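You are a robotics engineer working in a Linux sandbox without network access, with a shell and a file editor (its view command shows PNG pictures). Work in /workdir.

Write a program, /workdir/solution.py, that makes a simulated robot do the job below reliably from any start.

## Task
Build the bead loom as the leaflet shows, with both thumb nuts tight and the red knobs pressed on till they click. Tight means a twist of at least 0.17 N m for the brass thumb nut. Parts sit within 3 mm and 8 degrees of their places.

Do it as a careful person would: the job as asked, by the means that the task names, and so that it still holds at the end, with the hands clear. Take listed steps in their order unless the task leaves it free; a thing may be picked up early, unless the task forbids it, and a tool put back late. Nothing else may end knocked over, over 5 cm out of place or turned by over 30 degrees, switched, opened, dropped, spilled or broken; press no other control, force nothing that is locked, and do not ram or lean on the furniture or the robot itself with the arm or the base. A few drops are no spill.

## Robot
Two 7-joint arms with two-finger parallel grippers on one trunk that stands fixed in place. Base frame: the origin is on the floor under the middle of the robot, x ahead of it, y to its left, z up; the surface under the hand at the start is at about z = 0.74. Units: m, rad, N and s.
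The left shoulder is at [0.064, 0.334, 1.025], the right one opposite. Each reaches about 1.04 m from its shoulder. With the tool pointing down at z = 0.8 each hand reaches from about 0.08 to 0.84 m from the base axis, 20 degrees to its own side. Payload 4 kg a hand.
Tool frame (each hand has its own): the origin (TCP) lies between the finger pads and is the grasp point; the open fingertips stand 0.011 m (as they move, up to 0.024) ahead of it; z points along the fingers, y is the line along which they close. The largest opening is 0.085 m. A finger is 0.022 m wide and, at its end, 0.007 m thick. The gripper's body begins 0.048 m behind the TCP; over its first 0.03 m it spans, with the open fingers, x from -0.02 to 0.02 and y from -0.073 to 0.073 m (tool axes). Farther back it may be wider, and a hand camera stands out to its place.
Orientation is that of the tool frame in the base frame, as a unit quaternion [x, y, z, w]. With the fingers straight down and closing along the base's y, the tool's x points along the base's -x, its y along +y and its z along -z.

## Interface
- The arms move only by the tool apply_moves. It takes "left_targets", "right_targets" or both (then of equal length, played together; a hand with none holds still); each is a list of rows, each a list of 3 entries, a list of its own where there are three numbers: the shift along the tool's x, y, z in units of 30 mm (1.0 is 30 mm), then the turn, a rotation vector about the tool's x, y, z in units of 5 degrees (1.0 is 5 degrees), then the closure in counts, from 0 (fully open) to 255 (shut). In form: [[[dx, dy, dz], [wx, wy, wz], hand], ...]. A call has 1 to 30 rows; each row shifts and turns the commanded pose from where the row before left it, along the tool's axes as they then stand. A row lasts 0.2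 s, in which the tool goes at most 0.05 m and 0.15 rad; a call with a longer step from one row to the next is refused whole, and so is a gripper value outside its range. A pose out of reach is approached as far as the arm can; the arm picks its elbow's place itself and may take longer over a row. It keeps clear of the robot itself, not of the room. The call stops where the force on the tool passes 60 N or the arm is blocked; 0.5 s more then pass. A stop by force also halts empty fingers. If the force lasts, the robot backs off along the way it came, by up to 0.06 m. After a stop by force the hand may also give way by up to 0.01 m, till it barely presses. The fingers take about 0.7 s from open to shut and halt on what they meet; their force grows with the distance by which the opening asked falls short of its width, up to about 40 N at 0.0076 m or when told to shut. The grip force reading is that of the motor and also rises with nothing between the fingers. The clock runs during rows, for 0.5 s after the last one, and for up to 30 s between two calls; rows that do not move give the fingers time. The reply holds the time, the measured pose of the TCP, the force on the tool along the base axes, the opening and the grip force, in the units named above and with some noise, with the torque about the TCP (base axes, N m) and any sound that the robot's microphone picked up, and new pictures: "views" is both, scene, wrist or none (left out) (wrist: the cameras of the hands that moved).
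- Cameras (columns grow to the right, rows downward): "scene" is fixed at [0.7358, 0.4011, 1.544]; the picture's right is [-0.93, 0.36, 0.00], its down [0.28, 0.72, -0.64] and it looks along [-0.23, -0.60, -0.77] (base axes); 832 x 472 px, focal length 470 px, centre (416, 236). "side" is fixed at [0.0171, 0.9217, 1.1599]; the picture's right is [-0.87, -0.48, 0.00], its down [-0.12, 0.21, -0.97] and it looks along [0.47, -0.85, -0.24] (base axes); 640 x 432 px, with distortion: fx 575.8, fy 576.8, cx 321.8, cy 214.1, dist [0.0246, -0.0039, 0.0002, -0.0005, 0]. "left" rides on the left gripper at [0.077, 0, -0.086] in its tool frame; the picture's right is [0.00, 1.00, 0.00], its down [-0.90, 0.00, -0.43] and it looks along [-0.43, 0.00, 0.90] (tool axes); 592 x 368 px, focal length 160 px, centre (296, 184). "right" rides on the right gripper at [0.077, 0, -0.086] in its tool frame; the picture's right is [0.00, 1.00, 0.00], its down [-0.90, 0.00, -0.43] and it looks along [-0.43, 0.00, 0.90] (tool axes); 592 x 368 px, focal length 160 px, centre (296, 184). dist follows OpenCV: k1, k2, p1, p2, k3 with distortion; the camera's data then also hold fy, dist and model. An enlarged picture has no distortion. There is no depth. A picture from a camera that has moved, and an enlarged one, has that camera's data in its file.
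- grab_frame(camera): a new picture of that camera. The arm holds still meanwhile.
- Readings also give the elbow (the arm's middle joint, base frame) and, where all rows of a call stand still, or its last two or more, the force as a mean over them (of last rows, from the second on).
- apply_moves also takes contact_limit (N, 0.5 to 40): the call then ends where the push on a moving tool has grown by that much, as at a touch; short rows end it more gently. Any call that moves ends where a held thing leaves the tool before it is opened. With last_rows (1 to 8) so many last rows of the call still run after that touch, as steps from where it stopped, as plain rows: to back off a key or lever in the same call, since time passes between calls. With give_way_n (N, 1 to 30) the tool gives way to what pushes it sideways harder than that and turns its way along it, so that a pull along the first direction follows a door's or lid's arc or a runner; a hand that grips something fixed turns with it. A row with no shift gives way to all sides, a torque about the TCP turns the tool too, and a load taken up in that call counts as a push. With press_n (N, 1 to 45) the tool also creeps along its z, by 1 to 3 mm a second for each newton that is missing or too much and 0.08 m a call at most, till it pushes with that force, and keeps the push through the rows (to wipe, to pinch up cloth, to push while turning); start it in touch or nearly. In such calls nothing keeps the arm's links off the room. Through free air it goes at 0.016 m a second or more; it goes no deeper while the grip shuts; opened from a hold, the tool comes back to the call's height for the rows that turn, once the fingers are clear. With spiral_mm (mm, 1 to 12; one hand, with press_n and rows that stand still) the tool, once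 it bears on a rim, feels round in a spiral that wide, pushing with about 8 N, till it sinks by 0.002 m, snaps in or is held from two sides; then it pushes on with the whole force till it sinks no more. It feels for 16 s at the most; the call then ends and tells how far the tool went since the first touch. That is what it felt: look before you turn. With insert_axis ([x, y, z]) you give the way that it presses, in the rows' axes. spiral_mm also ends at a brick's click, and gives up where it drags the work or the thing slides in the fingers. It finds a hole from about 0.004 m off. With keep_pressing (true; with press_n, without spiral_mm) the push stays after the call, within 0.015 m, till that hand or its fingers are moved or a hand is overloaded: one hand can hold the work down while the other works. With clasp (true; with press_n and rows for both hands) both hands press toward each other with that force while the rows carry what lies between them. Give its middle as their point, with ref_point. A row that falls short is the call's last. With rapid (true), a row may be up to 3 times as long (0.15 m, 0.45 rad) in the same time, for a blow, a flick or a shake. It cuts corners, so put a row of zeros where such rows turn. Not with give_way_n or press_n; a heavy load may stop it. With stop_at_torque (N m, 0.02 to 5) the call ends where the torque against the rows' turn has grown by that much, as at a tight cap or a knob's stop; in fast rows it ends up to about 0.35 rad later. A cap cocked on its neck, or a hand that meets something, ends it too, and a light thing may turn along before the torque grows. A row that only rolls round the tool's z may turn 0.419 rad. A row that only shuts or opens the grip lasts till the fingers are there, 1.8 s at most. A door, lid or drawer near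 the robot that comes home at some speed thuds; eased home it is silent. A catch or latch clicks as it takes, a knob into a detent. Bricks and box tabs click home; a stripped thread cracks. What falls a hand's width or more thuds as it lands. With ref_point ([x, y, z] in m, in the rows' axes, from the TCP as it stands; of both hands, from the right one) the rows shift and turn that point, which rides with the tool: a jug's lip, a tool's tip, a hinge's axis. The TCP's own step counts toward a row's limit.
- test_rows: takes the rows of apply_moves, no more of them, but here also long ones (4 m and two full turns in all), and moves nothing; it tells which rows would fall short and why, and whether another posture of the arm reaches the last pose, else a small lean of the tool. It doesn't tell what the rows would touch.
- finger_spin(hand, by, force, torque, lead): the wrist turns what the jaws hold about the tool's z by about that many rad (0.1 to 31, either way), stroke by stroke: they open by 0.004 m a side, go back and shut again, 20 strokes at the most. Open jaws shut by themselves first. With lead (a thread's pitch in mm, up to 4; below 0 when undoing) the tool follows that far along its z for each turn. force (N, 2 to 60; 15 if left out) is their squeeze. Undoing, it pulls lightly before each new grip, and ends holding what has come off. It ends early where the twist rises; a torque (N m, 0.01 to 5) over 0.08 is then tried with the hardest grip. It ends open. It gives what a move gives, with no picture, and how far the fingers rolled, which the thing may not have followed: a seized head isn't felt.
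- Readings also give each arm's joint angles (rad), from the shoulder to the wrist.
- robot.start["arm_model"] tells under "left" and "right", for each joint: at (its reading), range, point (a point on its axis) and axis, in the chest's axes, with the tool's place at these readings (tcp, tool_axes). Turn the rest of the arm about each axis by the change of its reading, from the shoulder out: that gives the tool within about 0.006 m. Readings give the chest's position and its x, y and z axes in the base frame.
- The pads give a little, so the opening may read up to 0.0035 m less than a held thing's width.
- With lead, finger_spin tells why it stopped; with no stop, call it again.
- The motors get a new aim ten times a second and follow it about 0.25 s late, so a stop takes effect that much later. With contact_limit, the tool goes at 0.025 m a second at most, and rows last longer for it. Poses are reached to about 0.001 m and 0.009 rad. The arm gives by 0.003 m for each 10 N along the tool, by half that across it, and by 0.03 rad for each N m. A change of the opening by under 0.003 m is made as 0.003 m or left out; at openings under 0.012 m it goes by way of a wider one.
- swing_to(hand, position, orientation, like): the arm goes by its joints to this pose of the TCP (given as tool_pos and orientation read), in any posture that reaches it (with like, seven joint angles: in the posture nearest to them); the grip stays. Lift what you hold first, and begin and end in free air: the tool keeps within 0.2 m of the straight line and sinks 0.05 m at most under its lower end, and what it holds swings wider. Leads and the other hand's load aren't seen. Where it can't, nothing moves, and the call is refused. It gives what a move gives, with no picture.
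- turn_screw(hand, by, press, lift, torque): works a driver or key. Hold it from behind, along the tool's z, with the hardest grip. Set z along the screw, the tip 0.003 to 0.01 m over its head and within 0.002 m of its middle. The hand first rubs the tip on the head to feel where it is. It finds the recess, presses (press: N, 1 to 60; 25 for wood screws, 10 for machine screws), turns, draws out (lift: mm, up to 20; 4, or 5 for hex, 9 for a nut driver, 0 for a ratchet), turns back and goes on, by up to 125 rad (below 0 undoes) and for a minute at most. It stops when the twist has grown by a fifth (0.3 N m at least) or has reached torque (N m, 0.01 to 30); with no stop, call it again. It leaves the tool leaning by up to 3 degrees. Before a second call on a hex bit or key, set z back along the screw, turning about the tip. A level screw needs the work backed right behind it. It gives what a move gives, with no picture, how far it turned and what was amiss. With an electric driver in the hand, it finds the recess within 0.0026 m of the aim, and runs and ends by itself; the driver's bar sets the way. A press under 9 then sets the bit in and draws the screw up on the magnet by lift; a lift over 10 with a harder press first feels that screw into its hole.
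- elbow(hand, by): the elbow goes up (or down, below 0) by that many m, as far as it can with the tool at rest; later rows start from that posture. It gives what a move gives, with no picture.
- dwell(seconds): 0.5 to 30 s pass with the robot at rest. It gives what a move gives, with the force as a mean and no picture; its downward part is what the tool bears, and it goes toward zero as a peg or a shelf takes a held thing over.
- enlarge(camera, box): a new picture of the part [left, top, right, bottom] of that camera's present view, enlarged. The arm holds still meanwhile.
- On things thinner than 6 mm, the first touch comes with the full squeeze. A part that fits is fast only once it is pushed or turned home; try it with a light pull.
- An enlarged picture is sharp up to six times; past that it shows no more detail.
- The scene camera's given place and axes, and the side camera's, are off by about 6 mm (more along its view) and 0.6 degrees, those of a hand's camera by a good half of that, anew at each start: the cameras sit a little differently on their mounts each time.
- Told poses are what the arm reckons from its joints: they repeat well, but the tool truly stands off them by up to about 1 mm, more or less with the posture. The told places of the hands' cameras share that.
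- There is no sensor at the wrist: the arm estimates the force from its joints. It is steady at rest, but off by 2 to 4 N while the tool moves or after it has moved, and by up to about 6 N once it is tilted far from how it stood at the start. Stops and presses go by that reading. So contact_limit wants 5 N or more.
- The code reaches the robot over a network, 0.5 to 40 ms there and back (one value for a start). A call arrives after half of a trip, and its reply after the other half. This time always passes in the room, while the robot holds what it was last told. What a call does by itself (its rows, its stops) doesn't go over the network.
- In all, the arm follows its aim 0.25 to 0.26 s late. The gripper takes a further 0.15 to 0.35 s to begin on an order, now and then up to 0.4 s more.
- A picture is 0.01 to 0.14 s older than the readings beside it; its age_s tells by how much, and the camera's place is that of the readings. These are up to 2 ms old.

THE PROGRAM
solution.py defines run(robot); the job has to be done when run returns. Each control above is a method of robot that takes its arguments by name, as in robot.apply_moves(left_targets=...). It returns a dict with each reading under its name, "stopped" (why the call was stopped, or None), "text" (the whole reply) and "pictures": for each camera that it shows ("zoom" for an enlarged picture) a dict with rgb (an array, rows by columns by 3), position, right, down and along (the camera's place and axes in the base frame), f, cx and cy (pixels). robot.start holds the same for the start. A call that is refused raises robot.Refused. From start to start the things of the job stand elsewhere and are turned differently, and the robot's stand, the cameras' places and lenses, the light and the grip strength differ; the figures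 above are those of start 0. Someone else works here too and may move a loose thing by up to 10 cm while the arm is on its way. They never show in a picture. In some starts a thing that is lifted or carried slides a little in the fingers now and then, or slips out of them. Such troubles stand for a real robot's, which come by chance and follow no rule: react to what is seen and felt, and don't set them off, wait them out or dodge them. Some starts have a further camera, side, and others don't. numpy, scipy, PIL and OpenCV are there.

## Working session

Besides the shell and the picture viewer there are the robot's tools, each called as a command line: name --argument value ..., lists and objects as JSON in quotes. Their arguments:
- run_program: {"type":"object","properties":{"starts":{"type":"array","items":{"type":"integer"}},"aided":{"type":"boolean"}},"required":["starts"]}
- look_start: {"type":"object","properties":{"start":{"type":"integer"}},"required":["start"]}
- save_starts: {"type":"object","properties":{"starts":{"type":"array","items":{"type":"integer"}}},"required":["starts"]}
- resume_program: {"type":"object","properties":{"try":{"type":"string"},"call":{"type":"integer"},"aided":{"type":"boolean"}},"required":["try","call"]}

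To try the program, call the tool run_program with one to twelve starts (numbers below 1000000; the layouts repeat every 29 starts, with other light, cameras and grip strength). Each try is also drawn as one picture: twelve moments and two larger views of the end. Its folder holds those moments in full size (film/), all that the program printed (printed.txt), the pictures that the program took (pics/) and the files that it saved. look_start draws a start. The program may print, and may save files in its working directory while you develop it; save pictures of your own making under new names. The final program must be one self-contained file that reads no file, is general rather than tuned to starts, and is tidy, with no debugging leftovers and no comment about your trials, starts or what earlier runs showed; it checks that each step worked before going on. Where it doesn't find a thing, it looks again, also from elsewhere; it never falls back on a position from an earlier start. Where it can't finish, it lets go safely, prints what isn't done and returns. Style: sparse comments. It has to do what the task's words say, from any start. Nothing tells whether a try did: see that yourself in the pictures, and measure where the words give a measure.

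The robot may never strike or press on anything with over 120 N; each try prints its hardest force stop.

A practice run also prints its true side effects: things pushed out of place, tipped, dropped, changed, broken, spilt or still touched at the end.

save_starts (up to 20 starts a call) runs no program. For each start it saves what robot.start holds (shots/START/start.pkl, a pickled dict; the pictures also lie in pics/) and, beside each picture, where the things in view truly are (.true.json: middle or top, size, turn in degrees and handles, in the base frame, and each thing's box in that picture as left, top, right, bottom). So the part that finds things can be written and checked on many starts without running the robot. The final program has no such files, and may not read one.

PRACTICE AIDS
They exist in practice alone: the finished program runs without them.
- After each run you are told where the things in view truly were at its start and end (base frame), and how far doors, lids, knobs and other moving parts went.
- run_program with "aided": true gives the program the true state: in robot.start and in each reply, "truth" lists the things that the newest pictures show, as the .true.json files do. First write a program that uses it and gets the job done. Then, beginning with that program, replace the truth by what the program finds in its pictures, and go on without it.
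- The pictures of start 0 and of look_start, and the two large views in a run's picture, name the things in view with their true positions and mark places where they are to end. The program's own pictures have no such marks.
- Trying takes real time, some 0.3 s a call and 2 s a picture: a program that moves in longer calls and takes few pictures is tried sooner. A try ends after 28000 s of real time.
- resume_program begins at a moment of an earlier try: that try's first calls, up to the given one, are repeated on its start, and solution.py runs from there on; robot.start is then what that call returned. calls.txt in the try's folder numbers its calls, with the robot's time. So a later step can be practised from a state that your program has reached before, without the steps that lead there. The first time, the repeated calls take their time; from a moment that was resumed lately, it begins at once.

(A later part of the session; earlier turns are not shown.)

```bash
cd /workdir && cat src/e_arm.py src/f_parts.py
```

```text
# ---------------------------------------------------------------- arms

OPEN = 0.0852


class Slipped(Trouble):
    """What the hand held has left it."""


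def attitude(heading, lean=0.0, roll=0.0):
    """Fingers down with the camera toward heading; lean swings the fingers to the camera's side."""
    return turn(UP * heading) @ turn((roll, -lean, 0)) @ np.diag([1.0, -1, -1])


def tilt_and_heading(R):
    tilt = unit(np.cross(-UP, R[:3, 2])) * np.arccos(np.clip(-R[2, 2], -1, 1))
    return tilt, yaw_of(turn(-tilt) @ R[:3, :3])


class Arm:
    def __init__(self, robot, side):
        self.robot, self.side = robot, side
        model = robot.start["arm_model"][side]
        joints = np.array(model["point"]) + robot.start["chest position"]
        self.shoulder = np.append(joints[0, :2], joints[1, 2])
        self.upper, self.fore = norm(joints[3] - joints[1]), norm(joints[5] - joints[3])
        self.reach, self.most_twist = self.upper + self.fore - 0.016, 2.4
        self.hand_length = norm(np.subtract(model["tcp"], model["point"][5]))
        self.roll_sign = np.sign(model["axis"][6][2])
        self.mount, self.calibrated = np.eye(4), False
        self.closure, self.load, self.clicks = 0, None, 0
        self.read(robot.start)
        self.aim = self.pose
        first = Shot(robot.start["pictures"][side], self)
        self.lens = first.f, first.centre, first.size
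        self.camera = inv(self.pose) @ first.told
        self.white = np.full(3, 190.0)
        self.white = table_colour(first)

    def read(self, reply):
        def own(name):
            return reply[f"{self.side}_{name}"]

        self.pose = frame(own("tool_pos"), Rotation.from_quat(own("orientation")).as_matrix())
        self.force, self.torque = np.array(own("wrist_force")), np.array(own("ft_torque"))
        self.width, self.joints = own("grip_width"), own("joint angles")
        self.stopped, self.text = reply["stopped"], reply["text"]

    @property
    def at(self):
        return self.pose[:3, 3]

    def bearing(self, p):
        return np.arctan2(p[1] - self.shoulder[1], p[0] - self.shoulder[0])

    def to_wrist(self, T):
        return T[:3, 3] - self.hand_length * T[:3, 2] - self.shoulder

    def stretch(self, T):
        return norm(self.to_wrist(T))

    def bend(self, T):
        """The angle between forearm and hand when the elbow is up."""
        out, far = unit(self.to_wrist(T)), self.stretch(T)
        dip = np.arccos((far ** 2 + self.fore ** 2 - self.upper ** 2) / (2 * far * self.fore))
        return np.arccos((np.cos(dip) * out - np.sin(dip) * unit(UP - out[2] * out)) @ T[:3, 2])

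    def twist(self, T):
        return abs(wrap(tilt_and_heading(T)[1] - self.bearing(T[:3, 3])))

    def reaches(self, T):
        return 0.25 < self.stretch(T) < self.reach and self.bend(T) < 1.95 and self.twist(T) < self.most_twist

    def eased(self, T):
        """The pose, tipped as far as it takes to bring it into reach."""
        axis = unit(np.cross(T[:3, 3] - self.shoulder, UP))
        for angle in np.arange(0, 1, 0.01):
            tipped = frame(T[:3, 3], turn(axis * angle) @ T[:3, :3])
            if self.stretch(tipped) < self.reach + 0.003:
                break
        return tipped

    def line(self, start, goal, step=0.04):
        """Poses along a straight way; the wrist turns the way round that its joint allows."""
        (tilt0, head0), (tilt1, head1) = tilt_and_heading(start), tilt_and_heading(goal)
        p0, p1 = start[:3, 3], goal[:3, 3]
        near = self.bearing(p0) + (self.roll_sign * self.joints[6] if self.twist(start) > 2.5 else 0)
        head0, head1 = near + wrap(head0 - near), self.bearing(p1) + wrap(head1 - self.bearing(p1))
        count = int(max(norm(p1 - p0) / step, np.hypot(head1 - head0, norm(tilt1 - tilt0)) / 0.135)) + 1
        return [self.eased(frame(p0 + t * (p1 - p0),
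                                 turn(tilt0 + t * (tilt1 - tilt0)) @ attitude(head0 + t * (head1 - head0))))
                for t in np.arange(1, count + 1) / count]

    def send(self, rows, **options):
        self.read(self.robot.apply_moves(**{f"{self.side}_targets": rows}, **options))
        self.clicks += any(line.startswith("heard") and ("snap" in line or "click" in line)
                           for line in self.text.splitlines())
        if "out of reach" in self.text:
            self.aim, self.reach, self.most_twist = self.pose, self.reach - 0.003, self.most_twist - 0.05
            raise Trouble("the arm fell short of a pose")
        if "the measured one" in self.text:
            self.aim = self.pose
        elif self.stopped or "press_n" in options:
            self.recall(0)
        if self.load and self.width < self.load.width - 0.005:
            raise Slipped(f"the {self.load.name} slipped out of the fingers")

    def recall(self, slack=1.1 * MM):
        """Corrects the record of the commanded pose where it has drifted from the measured one."""
        off = inv(self.aim) @ self.pose
        self.aim = frame((self.pose if norm(off[:3, 3]) > slack else self.aim)[:3, 3],
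                         (self.pose if norm(turn_of(off[:3, :3])) > 0.013 else self.aim)[:3, :3])

    def row(self, step):
        return [(step[:3] / 0.03).tolist(), (np.degrees(step[3:]) / 5).tolist(), self.closure]

    def follow(self, way, rest=0, **options):
        """Sends the poses as rows. False if something stopped the hand."""
        rows, aims, aim = [], [], self.aim
        for goal in way:
            gap = inv(aim) @ goal
            for left in range(int(max(norm(gap[:3, 3]) / 0.047, norm(turn_of(gap[:3, :3])) / 0.145)) + 1, 0, -1):
                gap = inv(aim) @ goal
                step = np.concatenate([(gap[:3, 3] / left).round(4), (turn_of(gap[:3, :3]) / left).round(3)])
                rows.append(self.row(step))
                aim = nudged(aim, step)
                aims.append(aim)
        rows += [self.row(np.zeros(6))] * rest
        aims += [aim] * rest
        for i in range(0, len(rows), 30):
            self.aim = aims[i:i + 30][-1]
            self.send(rows[i:i + 30], **options)
            if self.stopped:
                return False
        return True

    def go(self, goal, step=0.04, rest=0, **options):
        return self.follow(self.line(self.aim, goal, step), rest, **options)

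    def lift(self, by, step=0.02, rest=0, **options):
        return self.go(shifted(self.aim, UP * by), step, rest, **options)

    def spin(self, angle, pace, rest=0, **options):
        """Rolls the tool about its z, clockwise when it points down."""
        count = int(abs(angle) / pace) + 1
        step = np.array([0, 0, 0, 0, 0, round(angle / count, 3)])
        self.aim = nudged(self.aim, count * step)
        self.send([self.row(step)] * count + [self.row(0 * step)] * rest, **options)

    def press(self, newtons, most, until=lambda: False):
        """Pushes straight down with that force, if it meets something within most."""
        idle, start = self.force[2], self.at[2]
        for _ in range(25):
            missing = newtons - (self.force[2] - idle)
            if missing < 1 or until():
                return True
            if start - self.at[2] > most or not self.lift(-np.clip(missing / 3000, MM, 0.004), 1.2 * MM, rest=1):
                break
        return False

    def raise_elbow(self):
        if abs(self.joints[2]) > 1:
            self.read(self.robot.elbow(hand=self.side, by=0.4))
            self.recall()

    def unwind(self):
        """Brings an arm that reaches over backwards into its usual posture."""
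        ahead = self.roll_sign * self.bearing(self.at)
        if abs(self.joints[0] - ahead) > 1.5:
            self.read(self.robot.swing_to(
                hand=self.side, position=self.at.tolist(), like=[ahead, abs(self.joints[1]), 0, *self.joints[3:]],
                orientation=Rotation.from_matrix(self.pose[:3, :3]).as_quat().tolist()))
            self.aim = self.pose

    def unload(self):
        self.follow([frame(self.at, self.aim[:3, :3])], 1)

    def jaws(self, width):
        self.closure = int(np.clip(round(255 * (1 - width / OPEN)), 0, 255))
        self.follow([], 2)

    def settle(self, goal, points, within=0.3 * MM):
        """Brings points that ride with the tool to where goal puts them. The aim moves in coarse steps,
        so a few aims are tried and the best is kept."""
        tried, aim = [], goal
        self.recall()
        for attempt in range(9):
            self.go(aim, 0.02, rest=1)
            miss = carry(goal, points) - carry(self.pose, points)
            worst = norm(miss[:, :2], axis=1).max()
            if worst < within * (1 + 0.1 * attempt):
                return
            tried.append((worst, self.aim))
            dither = 0.1 * MM * attempt * np.array([np.cos(2.4 * attempt), np.sin(2.4 * attempt), 0])
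            swing = turn_of(goal[:3, :3] @ self.pose[:3, :3].T)
            aim = frame(aim[:3, 3] + 0.8 * miss.mean(0) * (1, 1, 0) + dither,
                        turn(0.6 * swing * (np.abs(swing) > 0.006)) @ aim[:3, :3])
        self.go(min(tried, key=lambda t: t[0])[1], rest=1)

    def trace_pads(self):
        self.jaws(OPEN)
        shots = [self.look(carry(self.pose, face), 0.004) for face in Pads.FACES]
        for shot in shots:
            shot.clear[:] = 1
        pose = search(Pads(), self.pose, shots, sweep(span(3, 0.3), span(3, 0.3), span(3, 0.4)))
        pose, share, traces = fit(Pads(), pose, shots, (2, 2, 2, 10, 10, 10))
        return [trace.weeded(pose) for trace in traces if share > 0.85]

    def glance(self):
        return Shot(self.robot.grab_frame(camera=self.side)["pictures"][self.side], self)

    def look(self, points, margin=0.012):
        """An enlarged picture round the points."""
        f, centre, size = self.lens
        P = carry(inv(self.pose @ self.camera @ self.mount), np.reshape(points, (-1, 3)))
        scale = f / np.maximum(P[:, 2:], 0.03)
        low, high = (centre + ((P[:, :2] - margin) * scale).min(0), centre + ((P[:, :2] + margin) * scale).max(0))
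        low, high = np.clip(low, 0, size), np.clip(high, 0, size)
        half = size / 2 * np.clip(((high - low) / size).max(), 1 / 6, 0.9)
        middle = np.clip((low + high) / 2, half, size - half)
        box = np.concatenate([middle - half, middle + half]).round(1).tolist()
        return Shot(self.robot.enlarge(camera=self.side, box=box)["pictures"]["zoom"], self)


# ---------------------------------------------------------------- the kit

BOLT, COMB, ROLLER = (38, -12), (74, 14), (109, -5)
ENDS = (-1, 1)
SLAB = [(260, 56, 0, 12, "wood")]
PIN_HOLES = [(end * x, y, 4.25, 12, "wood") for end in ENDS for x, y in (COMB, ROLLER)]
BOLT_HOLES = [(end * BOLT[0], BOLT[1], 3.4, 12, "wood") for end in ENDS]
BOLTS = Body([(end * BOLT[0], BOLT[1], 2.9, 12, 120.7, "steel") for end in ENDS])
BODIES = {
    "bolted": Body(slabs=SLAB, holes=PIN_HOLES),
    "plain": Body(slabs=SLAB, holes=PIN_HOLES + BOLT_HOLES),
    "rack": Body(slabs=[(170, 46, 0, 20, "wood")]),
    "spacer": Body([(0, 0, 9, 0.7, 79.3, "wood")], holes=[(0, 0, 3.65, 79.3, "wood")]),
    "comb": Body([(0, 0, 4, 1.7, 11, "wood"), (0, 0, 6.3, 11.5, 89.5, "wood"), (0, 0, 7, 15, 86, "steel"),
                  (0, 0, 4, 90, 99.3, "wood")]),
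    "roller": Body([(0, 0, 4, 1.7, 11, "wood"), (0, 0, 12, 12, 89, "wood"), (0, 0, 4, 90, 123.5, "wood")]),
    "nut": Body([(0, 0, 12.3, 0.7, 10.3, "brass")]),
    "disc": Body([(0, 0, 15.7, 0.5, 8.5, "black")]),
    "knob": Body([(0, 0, 12.7, 1, 17.3, "red")]),
}
NAMES = {"bolted": "bolted side", "plain": "plain side", "nut": "thumb nut", "disc": "ratchet disc"}
# Width between the fingers, height, and how far above its foot the fingertips take it.
SIZES = {kind: np.array(size) * MM for kind, size in {
    "bolted": (56, 12, 1.5), "rack": (46, 20, 2), "plain": (56, 12, 1.5), "spacer": (18, 80, 55),
    "comb": (14, 101, 65), "roller": (24, 125, 65), "nut": (25, 11, 2), "disc": (32, 9, 1.5),
    "knob": (26, 20, 4)}.items()}
# Where on the bolted side a part belongs; its foot's height where it first meets its place and when home;
# and how far above home it may come to rest before it is screwed or pressed on.
SEATS = {"spacer": (BOLT, 122, 12, 2), "comb": (COMB, 12, 1, 2), "roller": (ROLLER, 12, 1, 2),
         "plain": ((0, 0), 126, 92, 2), "nut": (BOLT, 122, 104, 10), "disc": (ROLLER, 126, 104, 2),
         "knob": (ROLLER, 126, 115, 5)}
# What a part has to meet, about the middle of its place.
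MOUTHS = {"spacer": Body([(0, 0, 2.9, 100, 120.7, "steel")]), "comb": Body(holes=[(0, 0, 4.25, 12, "wood")]),
          "plain": Body([(end * ROLLER[0], ROLLER[1], r, z0, z1, "wood") for end in ENDS
                         for r, z0, z1 in ((12, 13, 90), (4, 91, 124.5))]),
          "disc": Body([(0, 0, 4, 104, 124.5, "wood")], holes=[(0, 0, 2.4, 126, "wood")]),
          "knob": Body([(0, 0, 4, 113, 124.5, "wood")], holes=[(0, 0, 2.4, 126, "wood")])}
MOUTHS.update(roller=MOUTHS["comb"], nut=Body([(0, 0, 2.9, 104, 120.7, "steel")]))
RACK_PLACES = {"spacer": (0.058, 0, 0.02), "comb": (0, 0, 0.009), "roller": (-0.058, 0, 0.009)}
REVERSIBLE = ("spacer", "comb", "nut", "disc")
COLOURS = {"nut": "brass", "disc": "black", "knob": "red"}
STEPS = [(kind, end) for kind in SEATS for end in (ENDS if kind != "plain" else (0,))]


def seat(kind, end):
    (x, y), _, home, _ = SEATS[kind]
    return frame(np.array([end * x, y, home]) * MM)


def on_side(heading):
    return turn(UP * heading) @ turn((0, np.pi / 2, 0))


def resting(kind, point, R):
    """A part of this kind that rests on the point in the attitude R."""
    width, height, _ = SIZES[kind]
    middle = point + UP * (height * abs(R[2, 2]) + width * norm(R[:2, 2])) / 2
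    return Thing(kind, frame(middle - R[:, 2] * height / 2, R))


def filled(corners, pitch):
    """Points that fill the block with these eight corners."""
    corners = corners.reshape(2, 2, 2, 3)
    mixes = [np.linspace((1, 0), (0, 1), 2 + int(norm(np.diff(corners, axis=k), axis=-1).max() / pitch))
             for k in range(3)]
    return np.einsum("ai,bj,ck,ijkd->abcd", *mixes, corners).reshape(-1, 3)


class Thing:
    def __init__(self, kind, pose, rack=None):
        self.kind, self.pose, self.rack = kind, pose, rack
        self.name, self.body = NAMES.get(kind, kind), BODIES[kind]
        self.width, self.height, self.grip = SIZES[kind]
        self.seat = self.in_hand = None
        self.lost = self.done = False

    @property
    def middle(self):
        return carry(self.pose, UP * self.height / 2)

    @property
    def upright(self):
        return self.pose[2, 2] > 0.7

    @property
    def lying(self):
        return abs(self.pose[2, 2]) <= 0.7

    @property
    def length(self):
        """Its extent along the x of its level frame."""
        return self.body.slabs[0][0] if self.body.slabs else self.height if self.lying else self.width

    def level_frame(self):
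        return flat(*self.middle, np.arctan2(self.pose[1, 2], self.pose[0, 2]) if self.lying else yaw_of(self.pose))

    def reversed(self):
        return Thing(self.kind, self.pose @ frame(UP * self.height, turn((np.pi, 0, 0))))

    def corners(self, pose=None):
        length = self.body.slabs[0][0] if self.body.slabs else self.width
        box = itertools.product((-length / 2, length / 2), (-self.width / 2, self.width / 2), (0, self.height))
        return carry(self.pose if pose is None else pose, list(box))

    def footprint(self, xy=GRID_XY):
        """The distance from the thing, seen from above."""
        if self.body.slabs or self.lying:
            return box_distance(xy, self.middle, yaw_of(self.level_frame()), self.length, self.width)
        return norm(xy - self.middle[:2], axis=-1) - self.width / 2

    def stamp(self, heights):
        def raise_to(mask, z):
            heights[mask] = np.maximum(heights[mask], z - TABLE)

        if self.body.slabs or self.lying:
            raise_to(self.footprint() < CELL / 2, self.corners()[:, 2].max())
        extra = {"bolted": BOLTS.cylinders, "rack": [(0.058, 0, 0.003, 0.02, 0.036, "")]}.get(self.kind, [])
        for x, y, r, z0, z1, _ in [] if self.lying else self.body.cylinders + extra:
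            slant = np.sin(tilt_of(self.pose))
            for z in np.linspace(z0, z1, 2 + int(slant * (z1 - z0) / r)):
                p = carry(self.pose, (x, y, z))
                raise_to(norm(GRID_XY - p[:2], axis=-1) < r + CELL / 2, p[2] + r * slant + MM)


def hand_points(width):
    return np.concatenate([filled(block, 0.005 if block[0, 2] > -0.05 else 0.012) for block in hand_blocks(width)])


class Relief:
    """Tells how much room the hand has beside what stands on the table."""
    GAPS = (0.0025, 0.005, 0.01, 0.015, 0.025)

    def __init__(self, heights):
        self.grown = [cv2.dilate(heights, cv2.getStructuringElement(
            cv2.MORPH_ELLIPSE, (2 * round(gap / CELL) + 1,) * 2)) for gap in self.GAPS]

    def room(self, P):
        at, room = cell(P), 0.0
        for gap, heights in zip(self.GAPS, self.grown):
            below = heights[at]
            if ((below > 0) & (P[:, 2] - TABLE < below + gap / 2)).any():
                break
            room = gap
        return room
```

```bash
cd /workdir && cat src/g_bench.py
```

```text
# ---------------------------------------------------------------- what is where

HEADINGS = np.radians(np.arange(0, 360, 10))
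OVER_ALL = TABLE + 0.155


class Lost(Trouble):
    """A thing is not where it was last seen."""

    def __init__(self, thing):
        super().__init__(f"the {thing.name} is not where it was")
        self.thing = thing


class Bench:
    def __init__(self, robot):
        self.robot = robot
        self.left, self.right = Arm(robot, "left"), Arm(robot, "right")
        self.things, self.loom, self.busy = [], None, self.left
        self.scenery, self.bare = np.zeros(GRID, np.float32), np.zeros(GRID, bool)

    def loose(self, kind):
        return [t for t in self.things if t.kind == kind and t.seat is None]

    def seated(self, kind, end):
        return next((t for t in self.things
                     if t.kind == kind and t.seat is not None and np.sign(t.seat[0, 3]) == end), None)

    def top_side(self):
        return self.seated("plain", 0) or self.loom

    def in_place(self, but=None):
        """The things that are known to rest where they were last seen."""
        loom_lost = self.top_side().lost
        return [t for t in self.things if t is not but and t.in_hand is None
                and not (t.lost or (t.rack and t.rack.lost) or (loom_lost and t.seat is not None))]

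    def note(self, thing, pose):
        """Records a new pose of the thing, and of all that it carries."""
        if thing.seat is not None:
            thing, pose = self.loom, pose @ inv(thing.seat)
        if thing is self.loom:
            pose = flat(*pose[:2, 3], thing.pose[2, 3], yaw_of(pose))
        move = pose @ inv(thing.pose)
        for other in self.things:
            if thing in (other, other.rack) or (thing is self.loom and other.seat is not None):
                other.pose = move @ other.pose

    def heights(self, but=None):
        heights = self.scenery.copy()
        for thing in self.in_place(but):
            thing.stamp(heights)
        return heights

    def screens(self, thing):
        """What may stand between the right camera and the thing."""
        load = self.right.load
        near = [(t.body, t.pose) for t in self.in_place(thing)] + [(BOLTS, self.loom.pose)]
        return near + ([(load.body, self.right.pose @ load.in_hand)] if load else [])

    def travel(self, arm, goal):
        """Moves to a pose over the work, high enough to pass over everything."""
        if self.busy is not arm:
            self.park(self.busy)
            self.busy = arm
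        arm.raise_elbow()
        points = hand_points(arm.width)
        if arm.load:
            points = np.concatenate([points, filled(arm.load.corners(arm.load.in_hand), 0.012)])
        relief, start = Relief(self.heights()), arm.aim
        floor = OVER_ALL - 0.01 if norm((goal - start)[:2, 3]) > 0.05 else TABLE + 0.015
        for height in min(start[2, 3], goal[2, 3]) + np.arange(0, 0.4, 0.015):
            a, b = (shifted(T, UP * max(0, height - T[2, 3])) for T in (start, goal))
            stages = (carry(T, points) for T in arm.line(a, b, 0.02))
            if height > TABLE + 0.3 or all(P[:, 2].min() > floor and relief.room(P) >= 0.015 for P in stages):
                break
        if not arm.follow(arm.line(start, a) + arm.line(a, b) + arm.line(b, goal), rest=2):
            raise Trouble(f"the arm was stopped on its way: {arm.stopped}")
        arm.recall()

    def park(self, arm):
        p = np.array([0.41, 1.65 * arm.shoulder[1], TABLE + 0.34])
        arm.lift(max(0, TABLE + 0.3 - arm.at[2]), 0.04)
        arm.go(frame(p, attitude(arm.bearing(p))), rest=1)
        arm.unwind()

    def scan(self, shift=0.0):
        """Wide pictures of the whole table."""
        arm, shots = self.right, []
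        for i, y in enumerate(np.linspace(-0.72, 0.09, 14) + shift):
            side = y - arm.shoulder[1]
            x = (0.47, 0.57)[i % 2] - 0.25 * max(0, abs(side) - 0.25) + shift
            view = frame((x, y, TABLE + (0.36 if arm.load else 0.29)), attitude(np.pi / 2 + 0.6 * min(0, side)))
            if not shots:
                self.travel(arm, shifted(arm.aim, UP * max(0, view[2, 3] - arm.at[2])))
            arm.go(view, rest=1)
            shots.append(arm.glance().past_load())
        return Survey(shots)

    def look_around(self, spot, reach):
        """Enlarged pictures of what lies within reach of a spot, from four sides."""
        arm, shots = self.right, []
        heading, away = arm.bearing(spot), norm((spot - arm.shoulder)[:2])
        over = frame((*spot[:2], TABLE + (0.36 if arm.load else 0.29)), attitude(heading))
        over = over @ frame((np.clip(away - 0.05, 0.37, arm.reach - 0.04) - away, 0, 0))
        if not arm.load:
            arm.closure = 0
        for x, y in ((-0.11, -0.12), (0.04, -0.07), (0.04, 0.07), (-0.11, 0.12)):
            self.travel(arm, over @ frame((x, y, 0)))
            shots.append(arm.look(spot, reach).past_load())
        return Survey(shots, arm.white)

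    def hover_across(self, pose, height, back):
        views = [frame((*pose[:2, 3], TABLE + height), attitude(yaw_of(pose) + end * np.pi / 2)) @ frame((-back, 0, 0))
                 for end in ENDS]
        self.travel(self.right, min(views, key=self.right.twist))

    def read_side(self, pose):
        """Looks at a loom side closely and tells which one it is and how it lies."""
        arm = self.right
        self.hover_across(pose, 0.24, 0.04)
        shots = [arm.look(Thing("plain", pose).corners(), 0.02)]
        blank = Body(slabs=SLAB)
        pose = search(blank, pose, shots, sweep(span(12, 1.5), span(12, 1.5), span(12, 6), yaw=span(45, 15)))
        pose, share, _ = fit(blank, pose, shots, (5, 5, 8, 1, 1, 30))

        def darkness(at, holes):
            spots = carry(at, np.array([(x, y, z) for x, y, _, z, _ in holes]) * MM)
            return ramp(shots[0].colours(shots[0].project(spots))[:, 0] / arm.white[0], 0.7, 0.5)

        pose = max((pose, pose @ flat(0, 0, 0, np.pi)), key=lambda at: darkness(at, PIN_HOLES).sum())
        if share < 0.5 or darkness(pose, PIN_HOLES).sum() < 1.5:
            return None
        drilled = fit(Body(holes=BOLT_HOLES), pose, shots, (0.5,) * 6, reaches=(3, 2))[1] > 0.75
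        plain = drilled and darkness(pose, BOLT_HOLES).min() > 0.3
        return Thing("plain" if plain else "bolted", flat(*pose[:2, 3], TABLE, yaw_of(pose)))

    def calibrate(self, side):
        arm, traces = self.right, []
        middle, screens = side.pose[:3, 3], [(BOLTS, side.pose)]
        for swing, lean, x, y, z in ((1.6, 0, 0.04, 0.04, 0.21), (0.8, 0.35, -0.06, 0, 0.2), (0, 0, 0, -0.06, 0.19),
                                     (-0.8, -0.2, -0.02, 0.03, 0.22), (-1.6, 0, -0.05, 0, 0.19)):
            heading = arm.bearing(middle) + swing
            back = (0.03 + 0.2 * lean) * attitude(heading)[:, 0]
            self.travel(arm, frame(middle + (x, y, z) - back, attitude(heading, lean)))
            shots = [arm.look(carry(side.pose, [(end * x, y, 0.012) for x in (0.04, 0.13) for y in (-0.028, 0.028)]))
                     for end in ENDS]
            pose = search(side.body, side.pose, shots,
                          sweep(span(15, 1.5), span(15, 1.5), span(15, 3), yaw=span(20, 20)), screens)
            pose = search(side.body, pose, shots,
                          sweep(span(1.5, 0.5), span(1.5, 0.5), span(3, 1), yaw=span(14, 7)), screens)
            pose, share, found = fit(side.body, pose, shots, (2, 2, 2, 2, 2, 10), screens, reaches=(8, 4, 2))
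            if share < 0.5:
                raise Lost(side)
            traces += [trace.weeded(pose) for trace in found]
        side.pose, error = fit_mount(arm, side.pose, traces)
        if error > 2.5:
            arm.mount = np.eye(4)
            raise Trouble("the views of the bolted side disagree")
        side.pose, _ = fit_mount(arm, side.pose, traces, arm.trace_pads())
        arm.calibrated = True

    def take_stock(self, shift):
        arm, survey = self.right, self.scan(shift)
        arm.white = np.median(survey.whites, 0)
        self.things, self.scenery, sides = [], survey.heights(), {}
        for _, pose in survey.bars("pine", 0.26, 0.056, 0.012)[:4]:
            side = self.read_side(pose) if len(sides) < 2 else None
            if side:
                sides.setdefault(side.kind, side)
        self.things += sides.values()
        if "bolted" in sides:
            self.loom = sides["bolted"]
            self.calibrate(self.loom)
        for pose in self.racks(survey)[:2]:
            rack = Thing("rack", pose)
            self.things += [rack] + [Thing(kind, pose @ frame(p), rack) for kind, p in RACK_PLACES.items()]
        for kind, colour in COLOURS.items():
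            found = [(score, *survey.refine(Thing(kind, pose)))
                     for score, pose in survey.rounds(colour, SIZES[kind][0] / 2, SIZES[kind][1])]
            self.things += [Thing(kind, pose) for _, pose, _ in sorted(found, key=lambda f: -f[0] * f[2])[:2]]
        for kind in BODIES:
            if len(self.loose(kind)) < (1 if kind in ("bolted", "plain") else 2):
                raise Trouble(f"a {NAMES.get(kind, kind)} was not found")
        self.set_scenery(survey.heights())
        among = np.zeros(GRID, np.uint8)
        corners = np.concatenate([t.corners() for t in self.things])
        cv2.fillConvexPoly(among, cv2.convexHull(np.stack(cell(corners)[::-1], 1).astype(np.int32)), 1)
        self.bare = among > 0

    def set_scenery(self, heights):
        """Keeps the heights of all that is not part of the kit. Leaflets go on rising behind their mapped part."""
        heights = ndimage.grey_closing(heights, 9)
        for thing in self.things:
            heights[thing.footprint() < 0.025] = 0
        self.scenery = np.where(heights < 0.025, ndimage.grey_opening(heights, 4), heights)
        tall = cv2.dilate((self.scenery > 0.17).astype(np.uint8), np.ones((30, 1), np.uint8), anchor=(0, 29))
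        self.scenery[tall > 0] = 0.27

    @staticmethod
    def racks(survey):
        oak = survey.mosaic("oak", 0.07)
        return [max((pose, pose @ flat(0, 0, 0, np.pi)), key=lambda at: oak[cell(carry(at, RACK_PLACES["spacer"]))])
                for _, pose in survey.bars("oak", 0.17, 0.046, 0.02)]

    def inspect(self, thing, reach, least=0.45):
        """Measures a loose thing from where the right hand is."""
        shots, screens = [self.right.look(thing.corners(), reach * MM + 0.005)], self.screens(thing)
        yaws = span(4 * reach, 10) if thing.body.slabs or thing.lying else (0,)
        steps, about = sweep(span(reach, 0.7), span(reach, 0.7), yaw=yaws), thing.level_frame()
        pose = search(thing.body, thing.pose, shots, steps, screens, about)
        pose, share, _ = fit(thing.body, pose, shots, ON_TABLE, screens, about)
        if share < least:
            raise Lost(thing)
        self.note(thing, pose)


# ---------------------------------------------------------------- finding what has strayed

class Seeker(Bench):
    def support(self, point):
        """The point let down onto the table or board under it."""
        tops = [t.corners()[:, 2].max() for t in self.in_place() if t.body.slabs and t.footprint(point[:2]) < 0]
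        return np.append(point[:2], max([TABLE] + [z for z in tops if z < point[2] + 0.025]))

    def guesses(self, survey, thing):
        """For each place where the thing may be, the ways in which it may rest there."""
        kind, groups = thing.kind, []
        if thing.body.slabs:
            for lift in (0, 0.092, 0.126) if kind == "plain" else (0,):
                bars = survey.bars("oak" if kind == "rack" else "pine", thing.length, thing.width, lift + thing.height)
                groups += [[Thing(kind, pose @ flat(0, 0, lift, yaw)) for yaw in (0, np.pi)] for _, pose in bars[:3]]
        elif kind in COLOURS:
            ways = [np.eye(3)] + [on_side(heading) for heading in np.arange(0, np.pi, 0.26)]
            for floor in (0, 0.104):
                spots = [self.support(pose[:3, 3])
                         for _, pose in survey.rounds(COLOURS[kind], thing.width / 2, thing.height, floor, 0.4)]
                groups += [[resting(kind, p, R) for R in ways] for p in spots if p[2] > TABLE + floor - 0.01]
        else:
            survey.mark_strays(self.in_place(thing))
            for material in ("stray", "oak") if kind == "spacer" else ("stray",):
                groups += [[resting(kind, pose[:3, 3], on_side(yaw_of(pose) + yaw))
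                            for yaw in (0, np.pi)[:1 if kind in REVERSIBLE else 2]]
                           for _, pose in survey.bars(material, 0.08, thing.width, 0.012, 0.15)[:5]]
            groups += [[Thing(kind, rack.pose @ frame(RACK_PLACES[kind]))] for rack in self.loose("rack")]
        if not thing.body.slabs:
            groups += [[Thing(kind, self.loom.pose @ seat(kind, end))] for end in ENDS]
        alike = [t.middle for t in self.in_place(thing) if t.width == thing.width]
        tall = cv2.dilate(self.scenery, np.ones((5, 5), np.uint8)) > 0.03
        return [group for group in groups if not tall[cell(group[0].middle)]
                and all(norm(middle - group[0].middle) > 0.6 * thing.width for middle in alike)]

    def best_way(self, survey, ways, screens):
        """(share, thing) of the way of resting that suits the pictures best."""
        pose, share = max((survey.refine(way, screens) for way in ways), key=lambda found: found[1])
        if share < 0.8:
            starts = ways if ways[0].kind in RACK_PLACES else [Thing(ways[0].kind, pose)]
            askew, better = max((survey.refine(way, screens, True) for way in starts), key=lambda found: found[1])
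            if better > share + 0.12:
                pose, share = askew, better - 0.08
        return share, Thing(ways[0].kind, pose)

    def right_way_round(self, survey, found, screens):
        """Tells a knob's ends apart by its bore. Of equal ends, the one away from the robot is taken as the foot."""
        if found.kind in REVERSIBLE and found.lying and found.pose[:3, 2] @ (found.middle - self.right.shoulder) > 0:
            return found.reversed()
        if found.kind != "knob":
            return found
        ways = [found, Thing("knob", survey.refine(found.reversed(), screens)[0])]

        def facing(view):
            way, shot = view
            foot = way.pose[:3, 3]
            hidden = any(body.hides(carry(inv(at), shot.eye), carry(inv(at), [foot]))[0] for body, at in screens)
            return unit(foot - shot.eye) @ way.pose[:3, 2] - (hidden or not shot.shows(shot.project(foot)))

        way, shot = max(itertools.product(ways, survey.shots), key=facing)
        red = shot.colours(shot.project(carry(way.pose, sweep((-6, 0, 6), (-6, 0, 6))[:, :3])))[:, 0]
        return way if red[4] < 0.65 * np.median(red) else ways[way is ways[0]]

    def identify(self, survey, thing):
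        screens = self.screens(thing)
        leads = [self.best_way(survey, ways, screens) + (ways,) for ways in self.guesses(survey, thing)]
        for rough, lead, ways in sorted(leads, key=lambda found: -found[0])[:2]:
            if rough < 0.3:
                break
            close = self.look_around(lead.middle, max(lead.length, lead.height) / 2 + 0.02)
            share, found = self.best_way(close, [lead] + ways, screens)
            if share > 0.5:
                self.note(thing, self.right_way_round(close, found, screens).pose)
                return True
        return False

    def find(self, thing, shift=0.0):
        """Looks for a thing round its last place, then all over the table."""
        thing.lost = True
        if not thing.body.slabs:
            thing.seat, thing.rack, thing.done = None, None, False
        spot = np.append(thing.middle[:2] + shift, TABLE)
        if not (self.identify(self.look_around(spot, 0.17), thing) or self.identify(self.scan(shift), thing)):
            raise Trouble(f"the {thing.name} was not found")
        thing.lost = False
        self.scenery[thing.footprint() < 0.008] = 0
        for kind, end in STEPS:
            off = inv(self.loom.pose @ seat(kind, end)) @ thing.pose
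            square = tilt_of(off) < 0.1 and (end or abs(yaw_of(off)) < 0.02)
            if kind == thing.kind and square and norm(off[:2, 3]) < 2.5 * MM and off[2, 3] < (SEATS[kind][3] + 1) * MM:
                thing.seat = seat(kind, end)
```

```bash
cd /workdir && cat src/h_hands.py src/i_build.py
```

```text
# ---------------------------------------------------------------- picking up and putting down

Grasp = collections.namedtuple("Grasp", "cost heading lean along play")


def grasp_pose(thing, heading, lean=0.0, along=0.0):
    if thing.body.slabs:
        heading += wrap(2 * (yaw_of(thing.pose) - heading)) / 2
    R, tip = attitude(heading, lean), fingertip(thing.width)
    if thing.kind in RACK_PLACES:
        return frame(carry(thing.pose, UP * (thing.grip + 0.012)) - R[:, 2] * (tip - 0.012), R)
    foot = carry(thing.pose, (along, 0, 0))
    offset = R @ (-np.clip(0.015 * lean, -0.009, 0.009), 0, tip)
    lowest = min((R @ (x, 0, tip))[2] for x in (-0.011, 0.011))
    return frame((*(foot - offset)[:2], foot[2] + thing.grip - lowest), R)


class Hands(Bench):
    def best_grasp(self, arm, thing, most_lean=None, relief=None):
        """The grasp with the most room and the least lean, or None."""
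        if most_lean is None:
            most_lean = 0.5 if thing.kind in RACK_PLACES else 0.125 if thing.body.slabs else 0.375
        relief = relief or Relief(self.heights(thing))
        headings = yaw_of(thing.pose) + np.array([0, np.pi]) if thing.body.slabs else HEADINGS
        alongs = span(0.03, 0.015) if thing.body.slabs else (0,)
        hands = {play: hand_points(thing.width + play) for play in (0.014, 0.007)[:1 + arm.calibrated]}
        options = []
        for heading, lean, along in itertools.product(headings, span(most_lean, 0.125), alongs):
            T = grasp_pose(thing, heading, lean, along)
            if arm.reaches(T) and arm.reaches(shifted(T, UP * 0.025)):
                for play, points in hands.items():
                    room = relief.room(carry(T, points))
                    if room:
                        cost = 0.02 / room + 0.02 / play + 5 * abs(lean) + 80 * abs(along) + 0.15 * arm.twist(T) ** 2
                        options.append(Grasp(cost, heading, lean, along, play))
        return min(options, default=None)

    def pick(self, arm, thing, grasp):
        def pose(above=0.0):
            return shifted(grasp_pose(thing, grasp.heading, grasp.lean, grasp.along), UP * above)

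        clear = thing.height - thing.grip + 0.012
        self.travel(arm, pose(max(clear + 0.02, OVER_ALL + 0.02 - pose()[2, 3])))
        if arm.calibrated:
            arm.jaws(OPEN)
            self.inspect(thing.rack or thing, 10)
        arm.jaws(thing.width + grasp.play)
        reached = arm.go(pose(clear), 0.02, rest=2)
        if arm.calibrated:
            self.inspect(thing, 3, 0.35)
        if not (reached and arm.follow(arm.line(pose(clear + 0.005), pose(), 0.004), contact_limit=10)):
            raise Lost(thing.rack or thing)
        arm.settle(pose(), np.zeros((1, 3)), 0.6 * MM)
        arm.jaws(0)
        if abs(arm.width - thing.width) > 0.004:
            arm.jaws(max(arm.width, thing.width) + grasp.play)
            raise Lost(thing)
        arm.load, thing.in_hand, thing.rack = thing, inv(arm.pose) @ thing.pose, None
        arm.lift(0.025, 0.005)

    def let_go(self, arm, rise=0.05):
        thing = arm.load
        thing.pose = arm.pose @ thing.in_hand
        arm.load = thing.in_hand = None
        arm.unload()
        arm.jaws(thing.width + 0.01)
        arm.lift(max(thing.height - thing.grip + 0.02, rise), 0.012)

    def free_spots(self, thing):
        """Places with bare table all round them, nearest to the thing first."""
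        room = ndimage.distance_transform_edt(self.heights(thing) == 0) * CELL
        spots = GRID_XY[::8, ::8][(self.bare & (room > max(thing.width, thing.height) / 2 + 0.03))[::8, ::8]]
        return spots[np.argsort(norm(spots - thing.middle[:2], axis=1))]

    def ferry(self, thing):
        """Carries an awkwardly placed part to where the right hand can take it straight from above."""
        options = [(self.best_grasp(arm, thing, 0.75), arm) for arm in (self.right, self.left)]
        options = [(grasp.cost + 1.5 * (arm is self.left), grasp, arm) for grasp, arm in options if grasp]
        if not options:
            raise Trouble(f"no hand can get at the {thing.name}")
        _, grasp, arm = min(options, key=lambda o: o[0])
        relief, points = Relief(self.heights(thing)), hand_points(thing.width + 0.014)
        for spot in self.free_spots(thing):
            there = Thing(thing.kind, shifted(thing.pose, (*(spot - thing.middle[:2]), 0)))
            T = grasp_pose(there, grasp.heading, grasp.lean)
            near = 0.35 < norm(spot - self.right.shoulder[:2]) < self.right.reach - 0.06
            if near and arm.reaches(T) and relief.room(carry(T, points)) >= 0.015:
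                break
        else:
            raise Trouble(f"there is no free place for the {thing.name}")
        if not arm.calibrated:
            before = thing.middle
            self.find(thing)
            if norm(thing.middle - before) > 0.015:
                return
        self.pick(arm, thing, grasp)
        self.travel(arm, shifted(T, UP * 0.025))
        arm.go(T, 0.002, contact_limit=10)
        self.let_go(arm)

    def fingertips_on(self, point, leans=(0,)):
        """The pose with the most room in which the shut right fingers touch the point from above."""
        arm, points = self.right, hand_points(0)
        heights = self.heights()
        relief, options = Relief(heights * (heights > point[2] - TABLE + 0.003)), []
        for heading, lean in itertools.product(HEADINGS, leans):
            T = frame(point, attitude(heading, lean)) @ frame((0.011 * np.sign(lean), 0, -fingertip(0)))
            room = relief.room(carry(T, points))
            if room and arm.reaches(T):
                options.append((0.02 / room + 5 * abs(lean) + 0.15 * arm.twist(T) ** 2, T))
        if not options:
            raise Trouble("the fingertips have no room")
        return min(options, key=lambda o: o[0])[1]

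    def drag(self, board, suits):
        """Slides a board over the table with the fingertips, to the nearest place that suits."""
        arm, taken = self.right, self.heights(board) > 0
        for length, angle in itertools.product(np.arange(0.025, 0.16, 0.015), (0, 0.5, -0.5, 1, -1, 1.57, -1.57, 3.14)):
            way = -length * attitude(arm.bearing(board.middle) + angle)[:, 0]
            stages = [Thing(board.kind, shifted(board.pose, t * way)) for t in (0.35, 0.7, 1)]
            if not any(taken[s.footprint() < 0.002].any() for s in stages) and all(map(suits, stages[1:])):
                break
        else:
            raise Trouble(f"there is no better place for the {board.name}")
        T = self.fingertips_on(carry(board.pose, UP * board.height), np.arange(0, 0.7, 0.1))
        self.travel(arm, shifted(T, UP * 0.14))
        self.inspect(board, 10)
        arm.jaws(0)
        arm.go(shifted(T, UP * 0.006), 0.02)
        if not arm.press(10, 0.012):
            raise Lost(board)
        arm.go(shifted(arm.aim, way), 0.004)
        arm.lift(0.04, 0.006)
        self.note(board, shifted(board.pose, way))
        self.find(board)

    def fetch(self, kind):
        """Takes a loose part of this kind into the right hand."""
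        for _ in range(4):
            options = [(self.best_grasp(self.right, thing), thing) for thing in self.loose(kind)]
            grasp, thing = min(options, key=lambda o: o[0].cost if o[0] else np.inf)
            if grasp:
                return self.pick(self.right, thing, grasp)
            if thing.body.slabs:
                relief = Relief(self.heights(thing))
                self.drag(thing, lambda there: self.best_grasp(self.right, there, 0, relief))
            else:
                self.ferry(thing)
        raise Trouble(f"the {thing.name} cannot be picked up")


# ---------------------------------------------------------------- putting together

TIGHT = 0.26
PITCH = 1 * MM
HOLD_DOWN = 7.5 * MM


class Builder(Hands):
    def measure_held(self):
        """Finds how the part sits in the fingers, where it may have slid."""
        arm, thing = self.right, self.right.load
        pose, pads = arm.pose @ thing.in_hand, arm.pose @ frame((0, 0, 0.014))
        shots = [arm.look(thing.corners(pose), 0.012)]
        near = search(thing.body, pose, shots, sweep(span(1.5, 0.3), span(1.5, 0.3)), about=pads)
        near, share, _ = fit(thing.body, near, shots, (1, 1, 0.15, 3, 1, 10), about=pads)
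        slid = search(thing.body, near, shots, sweep(span(8, 0.8), z=span(12, 1), pitch=span(200, 20)), about=pads)
        if norm(thing.corners(slid) - thing.corners(near), axis=1).max() > 1.5 * MM:
            slid, better, _ = fit(thing.body, slid, shots, (3, 1, 3, 3, 30, 10), about=pads)
            near = slid if better > share + 0.1 else near
        thing.in_hand = inv(arm.pose) @ near

    def measure_loom(self, x):
        """Finds the loom again, from the stretch of its upper board round x."""
        arm, board = self.right, self.top_side()
        x = np.clip(x, -0.08, 0.08)
        stretches = [(x - 0.055, x + 0.055)] if abs(x) > 0.05 else [(-0.13, -0.03), (0.03, 0.13)]
        shots = [arm.look(carry(board.pose, list(itertools.product(xs, (-0.028, 0.028), (0.012,)))), 0.01)
                 for xs in stretches]
        screens, about = self.screens(board), board.pose @ frame((x, 0, 0))
        pose = search(board.body, board.pose, shots, sweep(span(6, 0.75), span(6, 0.75), yaw=span(50, 10)), screens, about)
        pose, share, _ = fit(board.body, pose, shots, (5, 5, 0.15, 0.2, 0.2, 30), screens, about)
        if share < 0.5:
            raise Lost(board)
        self.note(board, pose)

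    def sight(self, kind, place):
        """The place in the base frame, from a close look at the hole, bolt or axle that the part has to meet."""
        arm, mouth, pose = self.right, MOUTHS[kind], self.loom.pose @ frame((*place[:2, 3], 0))
        top = SEATS[kind][1] * MM
        spots = [(end * ROLLER[0] * MM, 0, top - 0.03) for end in ENDS] if kind == "plain" else [(0, 0, top)]
        shots = [arm.look(carry(pose, spot), 0.035) for spot in spots]
        screens = [(arm.load.body, arm.pose @ arm.load.in_hand)]
        seen = search(mouth, pose, shots, sweep(span(2, 0.25), span(2, 0.25)), screens)
        seen, share, _ = fit(mouth, seen, shots, (1, 1, 0.01, 0.01, 0.01, 5), screens, reaches=(4, 2))
        return (seen if share > 0.5 else pose) @ inv(pose) @ self.loom.pose @ place

    def placing(self, place):
        """The held part's seat on the loom, turned so that the hand has the most room there."""
        arm, thing = self.right, self.right.load
        heights = self.heights()
        relief, points = Relief(heights * (heights > place[2, 3] + 0.003)), hand_points(thing.width + 0.01)
        options = []
        for yaw in (0,) if thing.body.slabs else HEADINGS:
            T = self.loom.pose @ place @ flat(0, 0, 0, yaw) @ inv(thing.in_hand)
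            if arm.reaches(T) and arm.reaches(shifted(T, UP * (SEATS[thing.kind][1] * MM + 0.01 - place[2, 3]))):
                options.append((0.02 / (relief.room(carry(T, points)) + 1e-4) + 0.1 * arm.twist(T) ** 2
                                + 0.2 * norm(turn_of(T[:3, :3] @ arm.pose[:3, :3].T)), yaw))
        if not options:
            raise Trouble(f"the {thing.name}'s place is out of reach")
        return place @ flat(0, 0, 0, min(options)[1])

    def line_up(self, place):
        """Brings the held part's foot just over its place, and gives that place in the base frame."""
        arm, thing = self.right, self.right.load
        mouth = SEATS[thing.kind][1] * MM - place[2, 3]

        def hand(target, above):
            return shifted(target, UP * above) @ inv(thing.in_hand)

        high = OVER_ALL - TABLE - place[2, 3]
        over = hand(self.loom.pose @ place, high)
        asides = [end * 0.115 * over[:3, 1] for end in ENDS] if thing.body.slabs else [-0.05 * over[:3, 0]]
        self.travel(arm, min((shifted(over, aside * (1, 1, 0)) for aside in asides),
                             key=lambda T: abs(arm.stretch(T) - 0.45)))
        self.measure_held()
        self.measure_loom(place[0, 3])
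        if not thing.body.slabs:
            back = -0.08 * max(0, over[2, 0] + 0.06) * unit(over[:3, 0] * (1, 1, 0))
            arm.go(shifted(hand(self.loom.pose @ place, high), back))
            arm.go(shifted(hand(self.loom.pose @ place, mouth + 0.035), back), 0.02, rest=2)
        target = self.sight(thing.kind, place)
        arm.go(hand(target, mouth + 0.025), 0.02, rest=2)
        self.measure_held()
        tips = [(end * ROLLER[0] * MM, 0, 0) for end in ENDS] if thing.body.slabs else [(0, 0, 0)]
        arm.settle(hand(target, mouth + 0.004), carry(thing.in_hand, tips))
        return target

    def standoff(self, target):
        """How far the held part's underside is above its home, at its highest."""
        thing = self.right.load
        ends = [(end * ROLLER[0] * MM * len(thing.body.slabs), 0, 0) for end in ENDS]
        return carry(inv(target) @ self.right.pose @ thing.in_hand, ends)[:, 2].max()

    def slide_home(self, target):
        """Lowers the held part in short pushes, and feels round in a spiral wherever it catches."""
        arm, thing = self.right, self.right.load
        near, snags = SEATS[thing.kind][3] * MM, 0
        for _ in range(16):
            left = self.standoff(target)
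            if 0.045 < left < 0.1:
                arm.lift(0.01 - left, 0.005, contact_limit=15)
                continue
            arm.lift(-min(left + 0.003, 0.008), 1.2 * MM, rest=1)
            if arm.at[2] - arm.aim[2, 3] < 1.8 * MM and self.standoff(target) > -0.004:
                continue
            arm.unload()
            if self.standoff(target) < near or snags == 3:
                break
            snags += 1
            arm.follow([], 3, press_n=10, spiral_mm=2 + snags, insert_axis=(-arm.aim[2, :3]).tolist())
            if left - self.standoff(target) < 0.002 and snags > 1:
                break
        self.measure_held()
        return self.standoff(target) < near + MM

    def put_on(self, kind, end):
        arm = self.right
        if not arm.load:
            self.fetch(kind)
        thing, place = arm.load, self.placing(seat(kind, end))
        target = self.line_up(place)
        if not self.slide_home(target):
            arm.lift(SEATS[kind][1] * MM + 0.01 - place[2, 3] - self.standoff(target), 0.003)
            raise Trouble(f"the {thing.name} does not go home")
        thing.seat = place
        self.let_go(arm)
        thing.pose = self.loom.pose @ place
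        return thing

    def free_swing(self, nut):
        """The widest range of headings through which the hand can turn the nut."""
        arm, heights = self.right, self.heights()
        relief, points = Relief(heights * (heights > nut.seat[2, 3] + 0.03)), hand_points(nut.width + 0.01)
        headings = arm.bearing(nut.middle) + span(2.35, 0.094)
        free = [relief.room(carry(grasp_pose(nut, heading), points)) >= 0.01 for heading in headings]
        labels, count = ndimage.label(free)
        if not count:
            raise Trouble("the hand has no room to turn the thumb nut")
        widest = headings[labels == 1 + np.bincount(labels)[1:].argmax()]
        return widest[0], widest[-1]

    def measure_nut(self, nut):
        """Finds the nut on its bolt, and gives its height over the plain side."""
        arm = self.right
        self.measure_loom(nut.seat[0, 3])
        home, shots = self.loom.pose @ nut.seat, [arm.look(nut.corners(), 0.015)]
        pose = search(nut.body, home, shots, sweep(span(1, 0.25), span(1, 0.25), np.arange(-1, 11, 0.3)))
        nut.pose, share, _ = fit(nut.body, pose, shots, (0.5, 0.5, 1, 0.1, 0.1, 0.1))
        return nut.pose[2, 3] - home[2, 3]

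    def try_twist(self):
        """Turns the gripped nut on a little, and gives the twist with which it resists."""
        arm = self.right
        arm.follow([], 4)
        idle, loaded = [arm.torque[2]], []
        arm.lift(-HOLD_DOWN, 0.003)
        while len(loaded) < 2 or (len(loaded) < 5 and min(loaded[-2:]) - idle[0] < TIGHT):
            arm.spin(0.035, 0.02, rest=3)
            loaded.append(arm.torque[2])
        arm.follow([arm.pose @ flat(0, 0, 0, -0.005)], 4)
        log('twist', idle, loaded, arm.torque[2], ps(arm.pose), arm.width)
        return np.mean(loaded[-2:]) - np.mean(idle + [arm.torque[2]])

    def turned_along(self, nut):
        """How far the loom has turned with the nut since it was last seen."""
        board, shots = self.top_side(), [self.right.glance()]
        before, screens = board.pose, self.screens(board)
        pose = search(board.body, before, shots, sweep(span(2, 1), span(2, 1), yaw=np.arange(-1600, 60, 12)),
                      screens, nut.pose)
        self.note(board, fit(board.body, pose, shots, ON_TABLE, screens, nut.pose, (3, 2))[0])
        return wrap(yaw_of(before) - yaw_of(board.pose))

    def stroke(self, nut, angle):
        """Turns the gripped nut near its seat, pressing so that the loom stays put. True once it is tight."""
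        arm, axis = self.right, self.right.aim[:2, 3]
        while angle > 0.3:
            start = arm.pose
            arm.follow([frame((*axis, arm.at[2] - HOLD_DOWN), attitude(yaw_of(start)))], 1)
            arm.spin(min(angle - 0.2, 1.5), 0.1, stop_at_torque=TIGHT)
            felt = arm.stopped
            dragged = self.turned_along(nut) > 0.04
            twist = self.try_twist() if felt or dragged else 0
            log('seg', angle, twist, ps(arm.pose), arm.force, ps(self.loom.pose), arm.joints)
            if twist > (0.6 if dragged else 0.85) * TIGHT:
                return True
            angle -= max(wrap(yaw_of(start) - yaw_of(arm.pose)), 0.1)
        return False

    def tighten(self, nut):
        arm, (last, first) = self.right, self.free_swing(nut)
        nut.pose = shifted(self.loom.pose @ nut.seat, UP * 0.007)
        self.travel(arm, shifted(grasp_pose(nut, first), UP * 0.025))
        arm.jaws(nut.width + 0.01)
        gap, advance, tight = self.measure_nut(nut), PITCH * (first - last) / (2 * np.pi), False
        grip = grasp_pose(nut, first)
        for count in range(1, int(0.012 / advance)):
            drift = grasp_pose(nut, first)[:3, 3] - grip[:3, 3]
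            grip = shifted(grip, drift if norm(drift[:2]) > 2.5 * MM else UP * drift[2])
            arm.go(shifted(grip, UP * MM), 0.006, rest=1)
            arm.jaws(0)
            if abs(arm.width - nut.width) > 0.004:
                raise Trouble("the thumb nut is not on its bolt")
            if gap - advance > 0.7 * MM:
                arm.lift(-HOLD_DOWN / 2, 0.003)
                arm.spin(first - last, 0.3)
            else:
                tight = self.stroke(nut, first - last)
            log('stroke', gap, ps(arm.pose), arm.force, arm.joints)
            arm.unload()
            arm.jaws(nut.width + 0.01)
            arm.spin(0.1 - (first + 0.1 - yaw_of(arm.aim)) % (2 * np.pi), 0.41)
            gap, nut.pose = gap - advance, shifted(nut.pose, -UP * np.clip(gap, 0, advance))
            if tight or count % 3 == 0:
                arm.lift(0.025, 0.01, rest=2)
                gap = self.measure_nut(nut)
            if tight and gap < 1.2 * MM:
                return
        raise Trouble("the thumb nut does not get tight")

    def press_on(self, knob, clicks):
        """Presses the knob with the shut fingers, unless it has clicked already."""
        arm = self.right
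        if arm.clicks > clicks:
            return
        home = self.fingertips_on(carry(knob.pose, UP * knob.height))
        self.travel(arm, shifted(home, UP * 0.04))
        arm.jaws(0)
        arm.go(shifted(home, UP * 0.007), 0.01, rest=1)
        arm.press(53, 0.012, until=lambda: log('press', arm.at[2] - home[2, 3], arm.force) or arm.clicks > clicks)
        arm.go(shifted(home, UP * 0.04), 0.006)
        if arm.clicks == clicks:
            self.measure_loom(knob.seat[0, 3])
            raise Trouble("the knob does not click")

    def recover(self, trouble):
        """Gets the hands clear after a trouble, and finds what went astray."""
        lost = getattr(trouble, "thing", None)
        for arm in (self.left, self.right):
            if arm.load and isinstance(trouble, Slipped):
                lost, lost.pose = arm.load, arm.pose @ arm.load.in_hand
                arm.load = lost.in_hand = None
            elif not arm.load and arm.closure == 255 and arm.width > 0.005:
                arm.unload()
                arm.jaws(arm.width + 0.01)
        self.busy.lift(np.clip(OVER_ALL + 0.02 - self.busy.at[2], 0, 0.1), 0.01)
        if lost:
            self.find(lost)

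    def persist(self, action, *arguments, tries=6):
        trouble = None
        for _ in range(tries):
            try:
                if trouble:
                    self.recover(trouble)
                return action(*arguments)
            except (Trouble, self.robot.Refused) as error:
                trouble = error
        raise Trouble(str(trouble))

    def prepare(self):
        self.park(self.right)
        for shift in (0.0, 0.03, -0.03):
            try:
                return self.take_stock(shift)
            except Trouble as error:
                trouble = error
        raise trouble

    def step(self, kind, end):
        clicks = self.right.clicks
        thing = self.persist(self.put_on, kind, end)
        if kind == "nut":
            self.persist(self.tighten, thing, tries=3)
        if kind == "knob":
            self.persist(self.press_on, thing, clicks, tries=3)

    def build(self):
        self.prepare()
        for kind, end in STEPS:
            self.step(kind, end)
        self.park(self.right)


def run(robot):
    Builder(robot).build()
```

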